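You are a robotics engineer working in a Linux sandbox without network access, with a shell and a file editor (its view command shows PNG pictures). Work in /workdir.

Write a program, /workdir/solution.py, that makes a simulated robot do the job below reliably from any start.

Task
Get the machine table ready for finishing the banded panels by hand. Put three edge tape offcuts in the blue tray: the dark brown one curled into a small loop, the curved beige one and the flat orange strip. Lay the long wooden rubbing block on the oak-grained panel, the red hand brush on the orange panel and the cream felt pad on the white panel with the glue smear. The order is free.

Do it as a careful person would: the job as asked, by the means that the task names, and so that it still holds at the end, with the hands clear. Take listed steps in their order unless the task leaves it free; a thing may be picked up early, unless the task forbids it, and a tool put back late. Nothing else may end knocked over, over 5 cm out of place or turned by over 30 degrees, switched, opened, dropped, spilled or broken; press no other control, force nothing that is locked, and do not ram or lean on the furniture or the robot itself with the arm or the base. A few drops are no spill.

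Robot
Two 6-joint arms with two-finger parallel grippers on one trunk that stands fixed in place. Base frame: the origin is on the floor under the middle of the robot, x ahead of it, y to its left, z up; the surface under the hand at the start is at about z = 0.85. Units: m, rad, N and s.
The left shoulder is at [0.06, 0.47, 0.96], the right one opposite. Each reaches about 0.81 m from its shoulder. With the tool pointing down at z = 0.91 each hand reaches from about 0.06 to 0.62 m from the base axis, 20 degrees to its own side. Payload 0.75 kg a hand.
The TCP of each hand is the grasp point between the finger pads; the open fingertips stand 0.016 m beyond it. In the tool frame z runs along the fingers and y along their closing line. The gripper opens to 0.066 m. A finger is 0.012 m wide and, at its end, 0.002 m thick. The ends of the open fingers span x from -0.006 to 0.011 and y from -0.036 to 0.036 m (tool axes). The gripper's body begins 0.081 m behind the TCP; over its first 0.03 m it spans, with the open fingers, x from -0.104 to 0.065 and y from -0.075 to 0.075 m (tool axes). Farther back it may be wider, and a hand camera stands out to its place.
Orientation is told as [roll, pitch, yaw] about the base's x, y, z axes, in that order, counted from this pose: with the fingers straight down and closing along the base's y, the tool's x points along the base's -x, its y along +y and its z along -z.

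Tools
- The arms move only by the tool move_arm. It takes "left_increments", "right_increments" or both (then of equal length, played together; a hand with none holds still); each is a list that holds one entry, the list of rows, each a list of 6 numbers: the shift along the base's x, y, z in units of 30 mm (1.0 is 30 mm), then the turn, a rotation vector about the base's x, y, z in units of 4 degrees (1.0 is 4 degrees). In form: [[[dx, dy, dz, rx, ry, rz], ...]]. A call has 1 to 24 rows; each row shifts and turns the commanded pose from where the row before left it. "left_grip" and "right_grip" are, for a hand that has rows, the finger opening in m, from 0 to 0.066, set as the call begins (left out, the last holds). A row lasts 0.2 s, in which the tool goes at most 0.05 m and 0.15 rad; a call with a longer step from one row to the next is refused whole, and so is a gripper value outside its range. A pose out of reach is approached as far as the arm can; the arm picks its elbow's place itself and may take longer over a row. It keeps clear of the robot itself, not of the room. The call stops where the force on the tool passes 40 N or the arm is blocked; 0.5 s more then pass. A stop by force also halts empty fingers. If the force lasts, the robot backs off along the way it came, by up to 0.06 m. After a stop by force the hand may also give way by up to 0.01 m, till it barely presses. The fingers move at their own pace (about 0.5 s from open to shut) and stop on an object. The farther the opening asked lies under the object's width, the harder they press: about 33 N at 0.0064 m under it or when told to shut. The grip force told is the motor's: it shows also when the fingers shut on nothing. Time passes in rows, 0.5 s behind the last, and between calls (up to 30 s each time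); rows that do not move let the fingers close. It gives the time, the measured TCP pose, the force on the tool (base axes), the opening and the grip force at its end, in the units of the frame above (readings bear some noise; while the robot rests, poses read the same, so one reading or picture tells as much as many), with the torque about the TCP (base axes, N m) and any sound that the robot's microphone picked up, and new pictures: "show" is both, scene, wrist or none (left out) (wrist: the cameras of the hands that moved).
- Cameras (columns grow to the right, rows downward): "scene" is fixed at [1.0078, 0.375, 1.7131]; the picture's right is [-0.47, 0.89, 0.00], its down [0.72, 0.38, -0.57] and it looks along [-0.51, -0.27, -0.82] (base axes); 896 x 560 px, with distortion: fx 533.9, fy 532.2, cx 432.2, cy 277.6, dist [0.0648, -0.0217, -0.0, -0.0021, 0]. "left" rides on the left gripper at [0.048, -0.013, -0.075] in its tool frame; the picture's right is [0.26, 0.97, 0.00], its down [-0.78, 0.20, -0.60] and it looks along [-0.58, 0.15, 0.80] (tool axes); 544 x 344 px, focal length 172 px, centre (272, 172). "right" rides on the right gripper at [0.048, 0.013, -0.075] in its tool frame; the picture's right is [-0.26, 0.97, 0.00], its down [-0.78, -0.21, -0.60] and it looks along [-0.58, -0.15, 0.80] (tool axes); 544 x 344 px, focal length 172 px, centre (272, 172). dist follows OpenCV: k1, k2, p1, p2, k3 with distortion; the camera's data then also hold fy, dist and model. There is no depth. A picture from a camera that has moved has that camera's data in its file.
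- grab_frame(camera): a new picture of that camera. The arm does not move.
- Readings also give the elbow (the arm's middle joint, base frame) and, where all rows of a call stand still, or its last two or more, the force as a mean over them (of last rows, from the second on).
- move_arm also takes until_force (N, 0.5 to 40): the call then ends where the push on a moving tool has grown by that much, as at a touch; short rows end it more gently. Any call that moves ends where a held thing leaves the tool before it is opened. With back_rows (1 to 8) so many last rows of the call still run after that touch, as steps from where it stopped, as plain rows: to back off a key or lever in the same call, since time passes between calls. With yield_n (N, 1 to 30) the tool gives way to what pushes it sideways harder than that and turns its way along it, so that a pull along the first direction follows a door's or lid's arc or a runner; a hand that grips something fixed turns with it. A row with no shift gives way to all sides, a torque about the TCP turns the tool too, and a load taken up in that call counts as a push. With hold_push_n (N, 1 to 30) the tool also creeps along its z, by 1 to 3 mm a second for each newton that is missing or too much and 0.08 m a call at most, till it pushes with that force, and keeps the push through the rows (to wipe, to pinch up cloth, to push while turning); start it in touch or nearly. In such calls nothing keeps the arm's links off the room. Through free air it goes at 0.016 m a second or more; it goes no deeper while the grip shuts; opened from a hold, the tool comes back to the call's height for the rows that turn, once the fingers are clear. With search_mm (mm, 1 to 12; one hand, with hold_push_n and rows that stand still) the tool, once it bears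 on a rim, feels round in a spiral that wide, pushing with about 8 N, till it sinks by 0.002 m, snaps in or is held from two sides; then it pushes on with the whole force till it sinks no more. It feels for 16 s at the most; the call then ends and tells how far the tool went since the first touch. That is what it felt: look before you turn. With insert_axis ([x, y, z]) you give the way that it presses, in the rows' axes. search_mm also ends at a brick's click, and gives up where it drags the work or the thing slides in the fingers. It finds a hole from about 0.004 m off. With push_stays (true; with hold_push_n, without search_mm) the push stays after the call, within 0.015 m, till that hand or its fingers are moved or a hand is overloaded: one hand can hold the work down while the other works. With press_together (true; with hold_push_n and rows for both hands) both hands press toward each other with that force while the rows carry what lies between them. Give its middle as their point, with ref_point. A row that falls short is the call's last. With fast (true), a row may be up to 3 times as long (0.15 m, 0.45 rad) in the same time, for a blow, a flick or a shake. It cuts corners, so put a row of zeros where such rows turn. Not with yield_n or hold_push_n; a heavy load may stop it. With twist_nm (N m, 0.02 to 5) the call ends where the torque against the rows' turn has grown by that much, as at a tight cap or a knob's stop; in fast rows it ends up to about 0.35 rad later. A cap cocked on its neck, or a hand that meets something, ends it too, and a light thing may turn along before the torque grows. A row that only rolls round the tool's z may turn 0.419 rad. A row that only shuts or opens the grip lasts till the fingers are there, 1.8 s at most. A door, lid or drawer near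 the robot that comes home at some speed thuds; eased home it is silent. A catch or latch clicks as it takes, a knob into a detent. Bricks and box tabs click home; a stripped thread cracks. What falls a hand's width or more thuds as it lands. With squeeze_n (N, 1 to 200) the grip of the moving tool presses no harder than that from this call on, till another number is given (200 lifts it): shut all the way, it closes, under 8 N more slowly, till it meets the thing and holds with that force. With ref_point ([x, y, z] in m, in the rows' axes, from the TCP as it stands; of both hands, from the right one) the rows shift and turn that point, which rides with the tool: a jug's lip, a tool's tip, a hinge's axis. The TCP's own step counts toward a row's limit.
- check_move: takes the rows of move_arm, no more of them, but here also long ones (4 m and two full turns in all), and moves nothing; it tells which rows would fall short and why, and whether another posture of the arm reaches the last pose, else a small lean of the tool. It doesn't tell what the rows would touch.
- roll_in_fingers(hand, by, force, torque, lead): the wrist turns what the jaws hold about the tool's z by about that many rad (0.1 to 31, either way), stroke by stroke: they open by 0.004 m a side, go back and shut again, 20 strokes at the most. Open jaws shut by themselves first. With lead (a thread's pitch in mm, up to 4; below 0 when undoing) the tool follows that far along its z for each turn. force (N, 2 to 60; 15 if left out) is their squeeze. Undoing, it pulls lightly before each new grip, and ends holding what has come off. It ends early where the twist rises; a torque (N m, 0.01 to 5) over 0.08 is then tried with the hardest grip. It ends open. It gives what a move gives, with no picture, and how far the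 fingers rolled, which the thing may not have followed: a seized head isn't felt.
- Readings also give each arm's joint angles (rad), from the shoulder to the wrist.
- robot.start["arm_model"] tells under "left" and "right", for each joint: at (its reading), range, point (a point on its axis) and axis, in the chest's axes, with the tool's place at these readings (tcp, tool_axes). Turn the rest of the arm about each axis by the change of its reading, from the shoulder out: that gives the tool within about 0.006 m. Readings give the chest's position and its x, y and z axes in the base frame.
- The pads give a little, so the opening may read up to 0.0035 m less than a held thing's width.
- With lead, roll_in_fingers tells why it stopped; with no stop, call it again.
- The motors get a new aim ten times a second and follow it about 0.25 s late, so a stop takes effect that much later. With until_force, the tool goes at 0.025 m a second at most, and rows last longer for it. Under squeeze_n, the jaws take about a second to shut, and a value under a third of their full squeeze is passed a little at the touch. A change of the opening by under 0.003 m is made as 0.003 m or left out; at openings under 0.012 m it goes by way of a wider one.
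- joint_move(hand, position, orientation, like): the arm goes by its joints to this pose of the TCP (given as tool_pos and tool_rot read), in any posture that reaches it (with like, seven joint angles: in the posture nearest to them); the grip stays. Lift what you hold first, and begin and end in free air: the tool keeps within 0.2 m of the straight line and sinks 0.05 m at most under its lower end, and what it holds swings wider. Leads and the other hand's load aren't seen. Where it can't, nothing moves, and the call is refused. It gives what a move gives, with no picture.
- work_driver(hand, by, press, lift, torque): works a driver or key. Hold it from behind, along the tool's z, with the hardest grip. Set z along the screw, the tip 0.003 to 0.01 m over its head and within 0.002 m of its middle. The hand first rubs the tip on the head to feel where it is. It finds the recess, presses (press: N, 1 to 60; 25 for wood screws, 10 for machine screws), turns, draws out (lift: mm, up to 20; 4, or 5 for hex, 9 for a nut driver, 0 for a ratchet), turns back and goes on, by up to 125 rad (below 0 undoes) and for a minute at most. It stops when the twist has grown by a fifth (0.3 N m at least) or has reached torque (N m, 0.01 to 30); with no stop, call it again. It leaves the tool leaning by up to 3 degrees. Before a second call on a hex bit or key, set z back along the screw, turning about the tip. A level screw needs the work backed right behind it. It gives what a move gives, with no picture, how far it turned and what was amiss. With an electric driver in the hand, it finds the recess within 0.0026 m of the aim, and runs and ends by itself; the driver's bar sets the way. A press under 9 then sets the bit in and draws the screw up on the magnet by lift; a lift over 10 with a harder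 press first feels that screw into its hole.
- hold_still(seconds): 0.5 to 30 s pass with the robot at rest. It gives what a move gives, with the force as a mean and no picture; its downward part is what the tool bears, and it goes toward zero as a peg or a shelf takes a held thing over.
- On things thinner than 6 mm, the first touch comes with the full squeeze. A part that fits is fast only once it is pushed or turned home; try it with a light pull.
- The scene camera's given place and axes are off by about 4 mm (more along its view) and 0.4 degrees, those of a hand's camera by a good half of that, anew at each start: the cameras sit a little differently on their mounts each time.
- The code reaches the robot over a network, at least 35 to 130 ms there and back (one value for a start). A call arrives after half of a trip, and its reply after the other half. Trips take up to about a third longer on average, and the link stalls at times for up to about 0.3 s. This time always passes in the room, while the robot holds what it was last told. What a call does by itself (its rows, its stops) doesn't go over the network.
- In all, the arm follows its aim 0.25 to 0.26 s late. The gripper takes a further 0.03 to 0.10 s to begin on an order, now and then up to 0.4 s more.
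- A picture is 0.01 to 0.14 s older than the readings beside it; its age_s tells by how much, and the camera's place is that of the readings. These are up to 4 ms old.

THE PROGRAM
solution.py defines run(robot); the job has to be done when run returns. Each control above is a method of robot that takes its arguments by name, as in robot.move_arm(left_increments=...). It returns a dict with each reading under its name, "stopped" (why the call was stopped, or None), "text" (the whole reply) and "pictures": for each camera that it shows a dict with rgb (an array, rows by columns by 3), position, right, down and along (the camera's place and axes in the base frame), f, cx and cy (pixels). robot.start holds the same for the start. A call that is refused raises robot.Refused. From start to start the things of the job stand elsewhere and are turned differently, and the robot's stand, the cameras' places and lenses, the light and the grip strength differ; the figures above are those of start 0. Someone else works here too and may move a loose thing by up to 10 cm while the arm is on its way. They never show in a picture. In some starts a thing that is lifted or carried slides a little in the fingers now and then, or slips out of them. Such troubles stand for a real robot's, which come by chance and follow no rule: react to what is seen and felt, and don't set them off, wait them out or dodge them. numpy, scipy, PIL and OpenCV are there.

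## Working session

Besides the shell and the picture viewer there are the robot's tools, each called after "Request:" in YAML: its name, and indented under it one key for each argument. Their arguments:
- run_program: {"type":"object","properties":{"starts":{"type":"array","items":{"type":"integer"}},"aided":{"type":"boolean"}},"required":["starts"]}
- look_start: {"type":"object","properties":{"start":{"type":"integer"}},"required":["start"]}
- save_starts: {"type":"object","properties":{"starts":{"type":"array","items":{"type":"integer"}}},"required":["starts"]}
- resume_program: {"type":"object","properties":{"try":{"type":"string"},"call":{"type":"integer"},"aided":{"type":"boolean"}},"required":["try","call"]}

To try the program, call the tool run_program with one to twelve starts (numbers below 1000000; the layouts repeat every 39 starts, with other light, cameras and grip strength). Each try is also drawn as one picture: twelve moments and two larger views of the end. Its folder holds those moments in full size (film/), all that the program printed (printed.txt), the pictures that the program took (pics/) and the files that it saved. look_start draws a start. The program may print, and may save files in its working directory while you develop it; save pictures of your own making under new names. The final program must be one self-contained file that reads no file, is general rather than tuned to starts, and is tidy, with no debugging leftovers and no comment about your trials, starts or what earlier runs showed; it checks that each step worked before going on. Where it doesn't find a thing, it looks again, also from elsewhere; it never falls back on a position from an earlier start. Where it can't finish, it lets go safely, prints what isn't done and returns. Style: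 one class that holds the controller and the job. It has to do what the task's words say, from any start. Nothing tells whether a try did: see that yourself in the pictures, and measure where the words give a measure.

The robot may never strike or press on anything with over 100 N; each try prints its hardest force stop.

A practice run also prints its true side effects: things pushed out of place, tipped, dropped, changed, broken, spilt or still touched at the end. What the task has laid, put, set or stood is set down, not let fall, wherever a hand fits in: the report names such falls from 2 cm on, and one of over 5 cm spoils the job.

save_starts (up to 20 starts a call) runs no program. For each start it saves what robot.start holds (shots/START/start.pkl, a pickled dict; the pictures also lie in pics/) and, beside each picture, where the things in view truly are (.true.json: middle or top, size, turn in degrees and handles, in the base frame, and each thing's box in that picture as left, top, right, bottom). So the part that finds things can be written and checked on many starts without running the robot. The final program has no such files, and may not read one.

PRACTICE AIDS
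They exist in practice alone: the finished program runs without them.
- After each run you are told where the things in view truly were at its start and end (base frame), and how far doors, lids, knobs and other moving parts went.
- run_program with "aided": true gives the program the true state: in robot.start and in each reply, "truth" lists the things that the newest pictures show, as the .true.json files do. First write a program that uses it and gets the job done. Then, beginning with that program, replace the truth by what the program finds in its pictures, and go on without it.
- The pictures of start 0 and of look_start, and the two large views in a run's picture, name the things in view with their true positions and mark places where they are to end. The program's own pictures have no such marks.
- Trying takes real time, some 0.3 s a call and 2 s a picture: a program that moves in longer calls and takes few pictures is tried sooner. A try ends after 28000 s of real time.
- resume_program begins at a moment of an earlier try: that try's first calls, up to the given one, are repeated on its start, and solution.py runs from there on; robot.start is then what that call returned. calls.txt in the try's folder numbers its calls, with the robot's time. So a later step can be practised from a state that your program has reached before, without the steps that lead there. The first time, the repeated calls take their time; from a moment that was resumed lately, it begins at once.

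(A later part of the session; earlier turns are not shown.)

Request:
run_program:
  starts: [0]
  aided: true

```text
start 0: the program ran to its end; ended at 1304 s after 772 calls; force stops 1, the hardest at 40 N; side effects: none; picture: runs/012_start0/film.png
truly, at the start (base frame, m): curled dark offcut middle [0.299, 0.152, 0.859], turned -147.0 degrees; blue offcut tray middle [0.42, -0.04, 0.872], turned 90.0 degrees; curled tape offcut middle [0.258, 0.021, 0.861], turned 83.0 degrees; wooden rubbing block middle [0.308, -0.231, 0.866], turned -2.0 degrees; oak drawer panel middle [0.59, -0.14, 0.859], turned 90.0 degrees; hand brush middle [0.391, 0.303, 0.889], turned -88.0 degrees; orange shelf panel middle [0.631, 0.205, 0.859], turned -155.0 degrees; hard felt pad middle [0.318, -0.152, 0.862], turned -91.0 degrees; white door panel middle [0.43, -0.39, 0.859], turned 0.0 degrees; tape offcut middle [0.464, -0.191, 0.85], turned -40.0 degrees; tape offcut middle [0.381, -0.027, 0.854], turned 90.0 degrees; tape offcut middle [0.406, -0.039, 0.854], turned 90.0 degrees; tape offcut middle [0.433, -0.031, 0.854], turned 90.0 degrees; shelf label middle [0.542, 0.207, 0.868], turned -155.0 degrees; part label middle [0.59, -0.14, 0.868], turned 90.0 degrees; tool drawer middle [0.362, -0.197, 0.677], slid to 0.0 (shut 0.0, open 0.34)
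truly, at the end (base frame, m): curled dark offcut middle [0.292, 0.148, 0.859], turned -142.0 degrees; blue offcut tray middle [0.45, -0.03, 0.872], turned 89.0 degrees; curled tape offcut middle [0.479, -0.031, 0.874], turned 91.0 degrees; wooden rubbing block middle [0.591, -0.151, 0.884], turned 60.0 degrees; oak drawer panel middle [0.59, -0.14, 0.859], turned 90.0 degrees; hand brush middle [0.635, 0.211, 0.907], turned -178.0 degrees; orange shelf panel middle [0.631, 0.205, 0.859], turned -155.0 degrees; hard felt pad middle [0.434, -0.388, 0.88], turned -135.0 degrees; white door panel middle [0.43, -0.39, 0.859], turned 0.0 degrees; tape offcut middle [0.471, -0.034, 0.855], turned -6.0 degrees; glue pot lid middle [0.62, 0.54, 0.976], turned to -0.0 degrees (shut 0.0, open 105.0); pressure roller middle [0.63, 0.408, 0.884], turned to 0.0 degrees (shut 0.0, open 360.0); glue roller middle [0.686, 0.422, 0.884], turned to 0.0 degrees (shut 0.0, open 360.0); spares drawer middle [0.362, 0.263, 0.677], slid to 0.0 (shut 0.0, open 0.34); part label middle [0.59, -0.14, 0.868], turned 90.0 degrees
truly, parts that move: tool drawer slides from 0 (shut) to 340 (open) mm: 0 at the start, 0 to 0 on the way, 0 at the end; glue pot lid turns from 0 (shut) to 105 (open) degrees: -0 at the start, -0 to -0 on the way, -0 at the end; pressure roller turns from 0 (shut) to 360 (open) degrees: 0 at the start, 0 to 0 on the way, 0 at the end; spares drawer slides from 0 (shut) to 340 (open) mm: 0 at the start, 0 to 0 on the way, 0 at the end; glue roller turns from 0 (shut) to 360 (open) degrees: 0 at the start, 0 to 0 on the way, 0 at the end; pinch lever turns from 0 (shut) to 60 (open) degrees: -0 at the start, -0 to -0 on the way, -0 at the end; tape lead turns from -60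 (shut) to 60 (open) degrees: -2.3 at the start, -2.3 to -2.3 on the way, -2.3 at the end; tape lead turns from -60 (shut) to 60 (open) degrees: -1.4 at the start, -1.4 to -1.4 on the way, -1.4 at the end
Trying again: the fingers did not get round the pad.
Trying again: the pad is not seen where it was laid.
Trying again: the strip did not get down to its place.
Trying again: the strip did not get down to its place.
Trying again: stopped in row 2 (right hand): the force on the tool passed its limit at 40 N (the readings are from after the stop); the commanded pose is now the measured one.
Trying again: the loop is not where it was seen.
Trying again: the loop is not where it was seen.
Trying again: the loop is not where it was seen.
Trying again: the loop is not where it was seen.
Trying again: the loop is not where it was seen.
Trying again: the loop is not seen in the fingers.
Trying again: the loop is not seen in the fingers.
Trying again: the loop is not seen in the fingers.
Trying again: the loop is not seen in the fingers.
Trying again: the loop is not seen in the fingers.
Trying again: the loop is not seen in the fingers.
Trying again: the loop is not seen in the fingers.
Trying again: the strip is not where it was seen.
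Trying again: the strip is not where it was seen.
Trying again: the pad is not where it was seen.
Trying again: the pad is not where it was seen.
Trying again: the strip is not where it was seen.
Trying again: the pad is not where it was seen.
Trying again: the strip is not where it was seen.
Trying again: the pad is not where it was seen.
Trying again: the pad is not where it was seen.
Trying again: the pad is not where it was seen.
Trying again: the pad is not where it was seen.
Trying again: the pad is not where it was seen.
Trying again: the pad is not where it was seen.
Trying again: the strip is not where it was seen.
Trying again: the strip is not where it was seen.
Trying again: the strip is not where it was seen.
Trying again: the curve is out of reach.
Trying again: the curve is out of reach.
Trying again: the curve is out of reach.
Trying again: the curve is out of reach.
Trying again: the curve is out of reach.
Trying again: the curve is out of reach.
Trying again: the curve is out of reach.
Trying again: the curve is out of reach.
Trying again: the curve is out of reach.
Trying again: the curve is out of reach.
Not done: the pad has not been laid on the white panel.
Not done: the strip has not been laid in the tray.
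Not done: the curve has not been laid in the tray.
Not done: the loop has not been laid in the tray.
```

```bash
cd /workdir; ls; wc -l src/*.py; ls runs/012_start0 | head -50; wc runs/012_start0/log.txt
```

```text
dev
pics
runs
shots
solution.py
src
start0
view
   87 src/debug.py
  251 src/p1.py
  269 src/p2.py
  143 src/p3.py
  121 src/p4.py
  453 src/p5.py
 1324 total
calls.txt
film
film.png
fit000.jpg
fit001.jpg
fit002.jpg
fit003.jpg
fit004.jpg
fit005.jpg
fit006.jpg
fit007.jpg
fit008.jpg
fit009.jpg
fit010.jpg
fit011.jpg
fit012.jpg
fit013.jpg
fit014.jpg
fit015.jpg
fit016.jpg
fit017.jpg
fit018.jpg
fit019.jpg
fit020.jpg
fit021.jpg
fit022.jpg
fit023.jpg
fit024.jpg
fit025.jpg
fit026.jpg
fit027.jpg
fit028.jpg
fit029.jpg
fit030.jpg
fit031.jpg
fit032.jpg
fit033.jpg
fit034.jpg
fit035.jpg
fit036.jpg
fit037.jpg
fit038.jpg
fit039.jpg
fit040.jpg
fit041.jpg
fit042.jpg
fit043.jpg
fit044.jpg
fit045.jpg
fit046.jpg
 1069  9187 65791 runs/012_start0/log.txt
```

```bash
cd /workdir; cat src/p1.py src/p2.py
```

```text
"""Put three edge tape offcuts in the tray and lay block, brush and pad on their panels.

Things are found by fitting their known shapes to the colour edges in the pictures. The same fit
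tells where a hand's camera, and so the hand, truly is among them, which the joints do not.
"""
from types import SimpleNamespace

import cv2
import numpy as np
from scipy.spatial import ConvexHull
from scipy.spatial.transform import Rotation

TABLE = 0.85
UP = np.array([0.0, 0.0, 1.0])
DEG = np.pi / 180
GOALS = {'brush': 'orange panel', 'block': 'oak panel', 'pad': 'white panel',
         'strip': 'tray', 'curve': 'tray', 'loop': 'tray'}
SUPPORTS = {'tray': 0.005, 'orange panel': 0.018, 'oak panel': 0.018, 'white panel': 0.018}  # floor heights


# ---------------------------------------------------------------- poses (4 x 4)

def pose(rotation=np.eye(3), position=(0, 0, 0)):
    out = np.eye(4)
    out[:3, :3], out[:3, 3] = rotation, position
    return out


def turn(vector):
    return Rotation.from_rotvec(vector).as_matrix()


def flat(x, y, yaw, z=0.0):
    """A level pose, or one for each entry where arrays are given."""
    x, y, yaw, z = np.broadcast_arrays(x, y, yaw, z)
    out = np.tile(np.eye(4), x.shape + (1, 1))
    out[..., 0, 0] = out[..., 1, 1] = np.cos(yaw)
    out[..., 1, 0], out[..., 0, 1] = np.sin(yaw), -np.sin(yaw)
    out[..., :3, 3] = np.stack([x, y, z], axis=-1)
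    return out


def raised(frames, height):
    return flat(0, 0, 0, height) @ frames


def apply(frames, points):
    return points @ np.swapaxes(frames[..., :3, :3], -1, -2) + frames[..., None, :3, 3]


def nudged(frame, step):
    """The frame shifted by step[:3] and turned about its own origin by step[3:]."""
    return pose(turn(step[3:]) @ frame[:3, :3], frame[:3, 3] + step[:3])


def between(start, end):
    """The step that nudges start into end."""
    spin = Rotation.from_matrix(end[:3, :3] @ start[:3, :3].T).as_rotvec()
    return np.r_[end[:3, 3] - start[:3, 3], spin]


def yaw_of(frames):
    return np.arctan2(frames[..., 1, 0], frames[..., 0, 0])


def unit(vectors):
    return vectors / (np.linalg.norm(vectors, axis=-1, keepdims=True) + 1e-12)


def ramp(values, low, high):
    return np.clip((values - low) / (high - low), 0, 1)


def line(start, end, stride=0.02, spin=0.08):
    """Poses along the straight way to the end."""
    step = between(start, end)
    count = int(max(np.linalg.norm(step[:3]) / stride, np.linalg.norm(step[3:]) / spin)) + 1
    return [nudged(start, step * (k + 1) / count) for k in range(count)]


def near_to(first, second, shift, spin):
    step = between(first, second)
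    return np.linalg.norm(step[:3]) < shift and np.linalg.norm(step[3:]) < spin


def combinations(*ranges):
    return np.stack(np.meshgrid(*ranges, indexing='ij'), axis=-1).reshape(-1, len(ranges))


# ---------------------------------------------------------------- shapes, made of convex parts

def rounded(length, width, radius, steps):
    """The outline of a rectangle with round corners."""
    points = []
    for k, signs in enumerate(((1, 1), (-1, 1), (-1, -1), (1, -1))):
        angles = (k + np.linspace(0, 1, steps)) * np.pi / 2
        middle = np.array([length / 2 - radius, width / 2 - radius]) * signs
        points.extend(middle + radius * np.c_[np.cos(angles), np.sin(angles)])
    return np.array(points)


def at_height(outline, z):
    return np.concatenate([outline, np.zeros_like(outline[..., :1]) + z], axis=-1)


def prism(outline, bottom, top):
    return np.vstack([at_height(outline, bottom), at_height(outline, top)])


def slab(length, width, bottom, top, bevel=0.0):
    return np.vstack([prism(rounded(length - 2 * bevel, width - 2 * bevel, 0, 1), bottom, top),
                      prism(rounded(length, width, bevel, 2), bottom + bevel, top - bevel)])


def wall(line, height, thickness):
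    """A thin upright wall along a line, one part for each of its stretches."""
    side = unit(np.gradient(line, axis=0)) @ np.array([[0, 1], [-1, 0]]) * thickness / 2
    return [prism(np.vstack([(line + side)[k:k + 2], (line - side)[k:k + 2]]), 0, height)
            for k in range(len(line) - 1)]


def bar(*sections):
    """A bar along x through bevelled sections (x, width, bottom, top, bevel)."""
    return np.array([(x, y, z + (bottom + top) / 2) for x, width, bottom, top, bevel in sections
                     for y, z in rounded(width, top - bottom, bevel, 2)])


def underside(solids):
    """Points along the lower edges of the solids."""
    points = []
    for solid in solids:
        ring = at_height(solid[ConvexHull(solid[:, :2]).vertices, :2], solid[:, 2].min())
        for start, end in zip(ring, np.roll(ring, -1, axis=0)):
            points.extend(np.linspace(start, end, int(np.linalg.norm(end - start) / 0.015) + 2))
    return np.array(points)[np.unique(np.round(np.array(points) / 0.004), axis=0, return_index=True)[1]]


def shape(colour, parts, plain=(), period=np.pi, **grip):
    """A shape whose parts show the colour, while its plain parts only take up room.

    grip: holds (rows of x, y, yaw, cost), the fingertips' height there, the width between the
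    fingers, the openings to come with, widest first, and the opening to shut to.
    """
    solids = list(parts) + list(plain)
    faces = [np.unique(ConvexHull(part).equations.round(6), axis=0) for part in solids]
    planes = np.array([np.resize(face, (max(map(len, faces)), 4)) for face in faces])
    points = np.unique(np.vstack(solids).round(5), axis=0)
    return SimpleNamespace(colour=colour, parts=list(parts), solids=solids, planes=planes, period=period,
                           size=np.ptp(points, axis=0), underside=underside(solids), **grip)


def holds_along(places, middle=0.0, cost=15.0):
    return np.array([(x, 0, 0, cost * abs(x - middle)) for x in places])


def curled_tape(colour, line, height, period, holds):
    """Tape standing on its edge, held by its wall at the line's points named in holds, each at a cost."""
    heading = np.gradient(line, axis=0)
    rows = [(*line[k], np.arctan2(heading[k, 1], heading[k, 0]), cost) for k, cost in holds.items()]
    return shape(colour, wall(line, height, 0.001), period=period, holds=np.array(rows), tips=0.005,
                 width=0.001, openings=(0.022, 0.013), shut=0.0)


def make_shapes():
    """For each thing, the ways in which it can lie; the usual one comes first."""
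    rim = rounded(0.167, 0.117, 0.009, 3)
    lap, bow = np.linspace(0, 2 * np.pi, 21), np.linspace(-0.833, 0.833, 11)
    red = [bar((-0.0195, 0.0334, 0.045, 0.0595, 0.003), (0.107, 0.0334, 0.045, 0.0595, 0.003),
               (0.1405, 0.026, 0.046, 0.059, 0.003)),
           bar((-0.138, 0.0174, 0.0574, 0.075, 0.004), (0, 0.0214, 0.047, 0.068, 0.005))]
    bristles = [bar((-0.012, 0.032, 0, 0.045, 0.001), (0.135, 0.032, 0, 0.045, 0.001))]
    brush = [shape('red', red, bristles, 2 * np.pi, tips=0.042, width=0.02,
                   holds=holds_along([-0.07, -0.055, -0.04, -0.003, 0.01, 0.025, 0.04, 0.055, 0.07, 0.085], 0.025), openings=(0.06, 0.048), shut=0.0)]
    for side in (-1, 1):
        fallen = pose(turn([side * np.pi / 2, 0, 0]), (0, side * 0.06, 0.0167))
        brush.append(shape('red', [apply(fallen, part) for part in red], [apply(fallen, bristles[0])], 2 * np.pi,
                           holds=holds_along([-0.037, -0.05]), tips=0.005, width=0.021,
                           openings=(0.05, 0.036), shut=0.0))
    return {
        'tray': [shape('blue', wall(np.vstack([rim, rim[:1]]), 0.045, 0.002) + [prism(rim, 0, 0.004)])],
        'orange panel': [shape('warm', [slab(0.3, 0.17, 0, 0.018)])],
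        'oak panel': [shape('wood', [slab(0.26, 0.14, 0, 0.018)])],
        'white panel': [shape('white', [slab(0.28, 0.16, 0.0175, 0.018)], [slab(0.279, 0.159, 0, 0.0175)])],
        'brush': brush,
        'block': [shape('wood', [slab(0.17, 0.0315, 0, 0.032, 0.001)], holds=holds_along(np.arange(-3, 4) * 0.015),
                        tips=0.008, width=0.0315, openings=(0.058, 0.044), shut=0.0)],
        'pad': [shape('cream', [slab(0.0845, 0.0545, 0, 0.025, 0.003)], holds=holds_along([-0.015, 0, 0.015]),
                      tips=0.006, width=0.0545, openings=(0.066,), shut=0.05),
                shape('cream', [slab(0.0845, 0.025, 0, 0.0545, 0.003)], holds=holds_along([-0.015, 0, 0.015]),
                      tips=0.025, width=0.025, openings=(0.05, 0.038), shut=0.02)],
        'strip': [shape('orange', [slab(0.07, 0.022, 0, 0.001)], holds=holds_along([-0.027, 0.027], cost=0),
                        tips=-0.006, width=0.022, openings=(0.04, 0.034), shut=0.0195)],
        'loop': [curled_tape('brown', np.c_[0.0445 * np.cos(lap), 0.0247 * np.sin(lap)], 0.018, np.pi,
                             {k + half: cost for half in (0, 10) for k, cost in ((3, .5), (4, .2), (5, 0), (6, .2), (7, .5))})],
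        'curve': [curled_tape('beige', np.c_[0.075 * np.sin(bow), 0.075 * np.cos(bow) - 0.0628], 0.022, 2 * np.pi,
                              {2: 0.6, 3: 0.3, 4: 0.1, 5: 0, 6: 0.1, 7: 0.3, 8: 0.6})],
    }


def finger_shape(side):
    """One finger, in the tool's axes with the gripper shut."""
    tip = at_height(rounded(0.0098, 0.0018, 0, 1) + (0.0033, 0.0009), 0.016)
    root = at_height(np.array([(0.02, 0.024), (-0.016, 0.024), (-0.02, 0.0045), (0.02, 0)]), -0.04)
    waist = 0.65 * tip + 0.35 * root
    knuckle = np.array([(x, y, z) for y in (0, 0.03) for x, z in (
        (-0.019, -0.04), (0.023, -0.038), (0.032, -0.048), (0.032, -0.072), (-0.021, -0.058), (-0.012, -0.072))])
    parts = [(part + (0, 0.0003, 0)) * (1, side, 1) for part in (np.vstack([tip, waist]), np.vstack([waist, root]), knuckle)]
    return shape('black', parts[:1], parts[1:])


SHAPES = make_shapes()
FINGERS = {side: finger_shape(side) for side in (-1, 1)}


def level_play(shift, spin):
    return np.diag([shift, shift, 0, 0, 0, spin])


def body(name, form, frame):
    """A shape at a pose. A fit may move it by about its play, and tells what share is seen and how well it matches."""
    return SimpleNamespace(name=name, shape=form, pose=frame, play=np.zeros((6, 6)), share=0.0, match=0.0)


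def pierced(thing, eye, points, reach, solids=slice(None), margin=0.0):
    """Which sight lines from the eye pass through the thing, up to reach times the way to the points."""
    inverse = np.linalg.inv(thing.pose)
    start, rays = inverse[:3] @ np.r_[eye, 1], (points - eye) @ inverse[:3, :3].T
    planes = thing.shape.planes[solids]
    room = margin - planes[..., :3] @ start - planes[..., 3]
    rate = (rays @ planes[..., :3].reshape(-1, 3).T).reshape(len(rays), *room.shape)
    crossing = room / np.where(abs(rate) < 1e-12, 1e-12, rate)
    enter = np.where(rate <= -1e-12, crossing, 0).max(axis=2)
    leave = np.where(rate > -1e-12, crossing, reach).min(axis=2)
    return (np.maximum(enter, 0) < np.minimum(leave, reach)).any(axis=1)


def inset(support, points):
    """How far the points lie inside the support's outline."""
    local = apply(np.linalg.inv(support.pose), points)
    return (support.shape.size[:2] / 2 - abs(local[..., :2])).min(axis=-1)


def floor_height(things, points):
    """The height of the table, panel or tray floor under each point."""
    heights = np.full(points.shape[:-1], TABLE)
    for thing in things:
        if thing.name in SUPPORTS:
            heights[inset(thing, points) > 0] = TABLE + SUPPORTS[thing.name]
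    return heights


# ---------------------------------------------------------------- pictures

def project(view, points):
    return to_pixels(view, (points - view.pose[:3, 3]) @ view.pose[:3, :3])


def to_pixels(view, local):
    depth = local[..., 2:]
    return np.where(depth > 0.01, local[..., :2] / np.maximum(depth, 0.01) * view.focal + view.centre, -1e4)


def sample(image, pixels, outside=0.0):
    """The image's values at pixels, an array of any shape that ends in 2."""
    listed = pixels.reshape(-1, 2)
    padded = np.zeros((len(listed) // 1024 + 1, 1024, 2), np.float32)
    padded.reshape(-1, 2)[:len(listed)] = listed
    values = cv2.remap(image, padded, None, cv2.INTER_LINEAR, borderValue=outside)
    return values.reshape(-1, *image.shape[2:])[:len(listed)].reshape(pixels.shape[:-1] + image.shape[2:])


def silhouettes(view, things):
    """A mask of the pixels that the things cover."""
    mask = np.zeros(view.clear.shape, np.uint8)
    for thing in things:
        for solid in thing.shape.solids:
            local = apply(np.linalg.inv(view.pose) @ thing.pose, solid)
            if local[:, 2].max() > 0.011:
                local[:, 2] = np.maximum(local[:, 2], 0.011)
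                cv2.fillConvexPoly(mask, cv2.convexHull(to_pixels(view, local).round().astype(np.int32)), 1)
    return mask


def camera_pose(picture):
    axes = np.array([picture[key] for key in ('right', 'down', 'along')]).T
    return pose(Rotation.from_matrix(axes).as_matrix(), picture['position'])


def make_view(picture, frame, things=(), table=None):
    """A pinhole view from that pose, with one map for each colour, judged against the table's colour."""
    rgb = np.asarray(picture['rgb'], np.float32)
    focal = np.array([picture['f'], picture.get('fy', picture['f'])])
    centre = np.array([picture['cx'], picture['cy']]) - 0.5
    clear = np.ones(rgb.shape[:2], np.float32)
    if picture.get('dist') is not None:
        lens = np.array([[focal[0], 0, centre[0]], [0, focal[1], centre[1]], [0, 0, 1]])
        rgb, clear = (cv2.undistort(image, lens, np.asarray(picture['dist'], float)) for image in (rgb, clear))
    view = SimpleNamespace(rgb=rgb, focal=focal, centre=centre, pose=frame,
                           clear=cv2.erode(clear, np.ones((3, 3)), borderValue=0))
    logs = np.log(cv2.GaussianBlur(rgb, (0, 0), 0.7) + 6)
    tint = np.dstack([logs[..., 0] - logs[..., 1], logs[..., 1] - logs[..., 2], logs.mean(axis=2)])
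    view.table = table_tint(view, tint, things, table)
    view.tint = tint - view.table
    view.colours = colour_maps(view.tint)
    return view


def table_tint(view, tint, things, earlier):
    """The table's red, yellow and light: it is the bluest of the wide, pale surfaces."""
    pixels = project(view, at_height(combinations(np.arange(0.24, 0.9, 0.005), np.arange(-0.4, 0.6, 0.005)), TABLE))
    tints = sample(tint, pixels)[sample(silhouettes(view, things), pixels) == 0]
    tints = tints[(abs(tints[:, :2]).max(axis=1) < 0.2) & (tints[:, 2] > 4.3)]
    if len(tints) < 50:
        return np.float32([0.03, -0.04, 5.1]) if earlier is None else earlier
    return np.median(tints[abs(tints[:, 1] - np.percentile(tints[:, 1], 25)) < 0.025], axis=0)


def colour_maps(tint):
    red, yellow, light = tint[..., 0], tint[..., 1], tint[..., 2]
    hue, strength = np.arctan2(yellow, red) / DEG, np.hypot(red, yellow)

    def hued(low, high, weakest):
        return ramp(hue, low - 5, low + 5) * ramp(hue, high + 5, high - 5) * ramp(strength / weakest, 0.6, 1.4)

    blue = ramp(-red - 0.5 * yellow, 0.07, 0.17)
    pale = ramp(strength, 0.24, 0.17) * ramp(light, -1.5, -1.2) * ramp(yellow - abs(red), -0.01, 0.02)
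    brown = ramp(red, 0.03, 0.08) * ramp(light, -0.5, -0.9) * ramp(yellow - red, 0.07, 0.02)
    return {
        'red': hued(-15, 18, 0.3),
        'orange': hued(24, 53, 0.22) * ramp(light, -1.4, -1.0),
        'warm': hued(24, 76, 0.2),
        'wood': hued(53, 76, 0.16),
        'beige': hued(42, 80, 0.08),
        'blue': blue,
        'brown': np.maximum(brown, 0.6 * ramp(light, -0.8, -1.2) * (1 - blue)) * ramp(strength, 0.45, 0.35),
        'black': ramp(light, -0.45, -0.75) * ramp(strength, 0.2, 0.12),
        'cream': pale * ramp(yellow - 0.25 * np.maximum(light, 0), 0.035, 0.065),
        'white': pale * ramp(yellow, 0.015, 0.04) * ramp(light, -0.25, 0.0),
    }


def edge_contrast(inner, outer, inner_tint, outer_tint):
    """How clearly a colour ends, or, for less, how clearly its shade changes."""
    change = np.linalg.norm((inner_tint - outer_tint) * np.float32([1, 1, 0.4]), axis=-1)
    return np.maximum(inner - outer, 0.45 * inner * ramp(change, 0.03, 0.09))


# ---------------------------------------------------------------- fitting shapes to pictures

def contour(view, thing, blockers=(), spacing=0.005):
    """Points on the thing's outline that the camera sees, with their outward normals."""
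    eye = view.pose[:3, 3]
    forward = unit(unit(thing.pose[:3, 3] - eye) - 3 * UP)
    across = unit(np.cross(forward, [1.0, 0.0, 0.0]))
    axes = np.array([across, np.cross(forward, across), forward]).T
    starts, ends, middles = [], [], []
    for part in thing.shape.parts:
        corners = apply(thing.pose, part) - eye
        local = corners @ axes
        order = cv2.convexHull(np.float32(local[:, :2] / np.maximum(local[:, 2:], 0.005)), returnPoints=False)[:, 0]
        starts.append(corners[order])
        ends.append(corners[np.roll(order, -1)])
        middles.append(np.tile(corners.mean(axis=0), (len(order), 1)))
    starts, ends, middles = np.vstack(starts), np.vstack(ends), np.vstack(middles)
    normals = unit(np.cross(starts, ends))
    depth = -np.sum(normals * middles, axis=1)
    counts = np.round(np.linalg.norm(ends - starts, axis=1) / spacing + 0.2).astype(int)
    edge = np.repeat(np.arange(len(counts)), counts)
    share = (np.arange(len(edge)) - (np.cumsum(counts) - counts)[edge] + 0.5) / counts[edge]
    points, outward = eye + starts[edge] + share[:, None] * (ends - starts)[edge], (normals * np.sign(depth)[:, None])[edge]
    outer = ~pierced(thing, eye, points + 0.0012 * outward, 10.0, slice(len(thing.shape.parts)))
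    shown = outer.copy()
    if blockers:
        shown &= sample(view.clear, project(view, points)) > 0.99
        for blocker in blockers:
            if blocker.name != thing.name and shown.any():
                shown[shown] = ~pierced(blocker, eye, points[shown], 0.97, margin=0.001)
    depth = abs(depth)[edge][shown]
    thickness = 2 * depth * view.focal[0] / np.linalg.norm(points[shown] - eye, axis=1)
    return SimpleNamespace(points=points[shown], outward=outward[shown], depth=depth,
                           weight=0.1 + ramp(thickness, 2, 5), share=shown.sum() / max(outer.sum(), 1))


def flanks(rim, gap):
    """Points about gap inside and outside the contour."""
    return (rim.points - np.minimum(gap, rim.depth)[:, None] * rim.outward,
            rim.points + np.reshape(gap, (-1, 1)) * rim.outward)


def find_edges(view, thing, rim, span):
    """For each contour point: its pixel, its normal, how far along that the colour ends, and how clearly."""
    pixels = project(view, rim.points)
    along = unit(project(view, rim.points + 1e-4 * np.cross(rim.outward, unit(rim.points - view.pose[:3, 3]))) - pixels)
    normals = along[:, ::-1] * [1, -1]
    normals *= np.sign(np.sum(normals * (project(view, rim.points + 1e-4 * rim.outward) - pixels), axis=1))[:, None]
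    steps = np.arange(-span - 3, span + 3.1, 0.5)
    across = pixels[:, None] + steps[:, None] * normals[:, None]
    like, tint, rgb, clear = (sample(image, across) for image in
                              (view.colours[thing.shape.colour], view.tint, view.rgb, view.clear))
    at = np.arange(6, len(steps) - 6)
    contrast = edge_contrast(np.max([like[:, at - k] for k in (2, 3, 4)], axis=0),
                             (like[:, at + 2] + like[:, at + 4]) / 2, tint[:, at - 3], tint[:, at + 3])
    contrast *= np.minimum(clear[:, at - 5], clear[:, at + 5]) > 0.99
    slope = np.linalg.norm(rgb[:, at + 1] - rgb[:, at - 1], axis=2)
    merit = contrast * np.sqrt(np.minimum(slope, 40) + 2) * np.exp(-0.5 * (steps[at] / span) ** 2)
    rows, best = np.arange(len(pixels))[:, None], merit.argmax(axis=1)[:, None]
    near = np.clip(best + np.arange(-3, 4), 0, len(at) - 1)
    weight = np.maximum(slope[rows, near] - 0.6 * slope[rows, near].max(axis=1, keepdims=True), 1e-6)
    return pixels, normals, (weight * steps[at][near]).sum(axis=1) / weight.sum(axis=1), contrast[rows, best][:, 0]


def refine(view, things, blockers, camera_play=(0.0, 0.0), spans=(10, 6, 4, 3, 3)):
    """Move the camera and the things, each within its play, until the contours lie on the colour edges."""
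    bodies = [view] + things
    first = [item.pose for item in bodies]
    plays = [np.diag(np.repeat(camera_play, 3))] + [thing.play for thing in things]
    moves = np.zeros(6 * len(bodies))
    for span in spans:
        rows, shifts, weights = [np.zeros((0, len(moves)))], [[]], [[]]
        for k, thing in enumerate(things, 1):
            rim = contour(view, thing, things + blockers)
            thing.share, thing.match = rim.share, 0.0
            if len(rim.points) < 4:
                continue
            pixels, normals, shift, contrast = find_edges(view, thing, rim, span)
            thing.match = np.average(ramp(contrast, 0.15, 0.7) * ramp(abs(shift), 2.5, 1.0), weights=rim.weight)
            pull = np.stack([np.sum((project(view, rim.points + 1e-5 * axis) - pixels) * normals, axis=1)
                             for axis in np.eye(3)], axis=1) / 1e-5
            row = np.zeros((len(pull), len(moves)))
            row[:, :6] = -np.c_[pull, np.cross(rim.points - view.pose[:3, 3], pull)] @ plays[0]
            row[:, 6 * k:6 * k + 6] = np.c_[pull, np.cross(rim.points - thing.pose[:3, 3], pull)] @ plays[k]
            apart = 0.005 * view.focal[0] / np.linalg.norm(rim.points - view.pose[:3, 3], axis=1)
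            rows.append(row)
            shifts.append(shift)
            weights.append(ramp(contrast, 0.2, 0.7) * np.minimum(apart / 8, 1))
        rows, shifts, weights = np.vstack(rows), np.concatenate(shifts), np.concatenate(weights)
        step = np.zeros(len(moves))
        for tolerance in (span, span / 2, span / 3, span / 4):
            weighed = rows.T * weights / (1 + ((shifts - rows @ step) / tolerance) ** 2) ** 2
            step = np.linalg.solve(weighed @ rows + np.eye(len(moves)), weighed @ shifts - moves)
        moves += step
        for k, item in enumerate(bodies):
            item.pose = nudged(first[k], plays[k] @ moves[6 * k:6 * k + 6])


def aim_camera(view, things, limit):
    """Turn the camera, by no more than limit, to where the things' contours fit its picture best."""
    angles = np.arange(-limit, limit + DEG / 2, DEG)
    spins = combinations(angles, angles, [-2 * DEG, 0, 2 * DEG])
    turns = Rotation.from_rotvec(spins).as_matrix()
    score = -20 * np.linalg.norm(spins, axis=1)
    for thing in things:
        rim = contour(view, thing, things, 0.01)
        if len(rim.points) >= 4:
            distance = np.linalg.norm(rim.points - view.pose[:3, 3], axis=1)
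            like = cv2.GaussianBlur(view.colours[thing.shape.colour], (0, 0), 2.5)
            inner, outer = (sample(like, to_pixels(view, (points - view.pose[:3, 3]) @ view.pose[:3, :3] @ turns), np.nan)
                            for points in flanks(rim, 5 * distance / view.focal[0]))
            score += np.nan_to_num(inner - outer) @ (1 / distance)
    view.pose = view.pose @ pose(turns[score.argmax()])


def candidates(view, form, like, floor, near):
    """The few level poses at the floor's height where the shape's contour fits the edges of that map best."""
    step, tile, pad = np.clip(form.size[1] / 9, 0.003, 0.01), 40, 60
    xs, ys = (np.arange(low - pad * step, high + (pad + tile) * step, step) for low, high in ((0.2, 0.85), (-0.7, 0.7)))
    ground = sample(cv2.GaussianBlur(like, (0, 0), 0.7), project(view, at_height(combinations(xs, ys), floor)))
    windows = np.lib.stride_tricks.sliding_window_view(ground.reshape(len(xs), len(ys)), (tile, tile))
    eye, found = view.pose[:3, 3], []
    for i, j in combinations(*(np.arange(pad, len(axis) - pad - tile, tile) for axis in (xs, ys))):
        middle = np.array([xs[i + tile // 2], ys[j + tile // 2]])
        if windows[i - 10:i + 11:20, j - 10:j + 11:20].sum() < 10:
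            continue
        if near is not None and abs(middle - near[:2, 3]).max() > 0.15 + tile * step / 2:
            continue
        for yaw in np.linspace(0, form.period, int(form.period * form.size[0] / 3.5 / step), endpoint=False):
            rim = contour(view, body('', form, flat(*middle, yaw, floor)), spacing=min(form.size[0] / 12, 0.02))
            if len(rim.points) < 4:
                continue
            layers = []
            for points in flanks(rim, 1.2 * step):
                shadows = eye + (points - eye) * ((floor - eye[2]) / (points[:, 2:] - eye[2]))
                offsets = np.clip(np.round((shadows[:, :2] - middle) / step), -pad, pad).astype(int)
                layers.append(windows[i + offsets[:, 0], j + offsets[:, 1]])
            score = np.tensordot(rim.weight / rim.weight.sum(), layers[0] * (1 - layers[1]), 1)
            di, dj = np.unravel_index(score.argmax(), score.shape)
            found.append((score.max(), flat(xs[i + di], ys[j + dj], yaw, floor)))
    kept = []
    for score, frame in sorted(found, key=lambda entry: -entry[0])[:80]:
        if score > 0.15 and sum(np.linalg.norm(frame[:2, 3] - other[:2, 3]) < 0.04 for other in kept) < 2:
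            kept.append(frame)
    return kept[:8]


def search(view, name, others, near=None, thorough=False):
    """The best fit of the named thing in the view, anywhere or near a pose; None if there is no good one.

    A thorough search also tries the supports and the other ways in which the thing can lie.
    """
    supports = [other for other in others if thorough and name in GOALS and other.name in SUPPORTS]
    fits = []
    for support in [None] + supports:
        claimed = silhouettes(view, [other for other in others if other is not support])
        unclaimed = view.clear * (1 - cv2.dilate(claimed, np.ones((3, 3))))
        floor, around = (TABLE + SUPPORTS[support.name], support.pose) if support else (TABLE, near)
        for form in SHAPES[name] if thorough else SHAPES[name][:1]:
            for frame in candidates(view, form, view.colours[form.colour] * unclaimed, floor, around):
                thing = body(name, form, frame)
                thing.play = level_play(0.02, 0.3)
                refine(view, [thing], others, spans=(6, 4, 3, 3))
                lies = name in SUPPORTS or floor_height(others, thing.pose[None, :3, 3]) == floor
                if lies and (near is None or np.linalg.norm(thing.pose[:2, 3] - near[:2, 3]) < 0.16):
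                    fits.append(thing)
    return max((thing for thing in fits if merit_of(thing) > 0.62), key=merit_of, default=None)


def merit_of(thing):
    return thing.match * ramp(thing.share, 0.1, 0.7)
```

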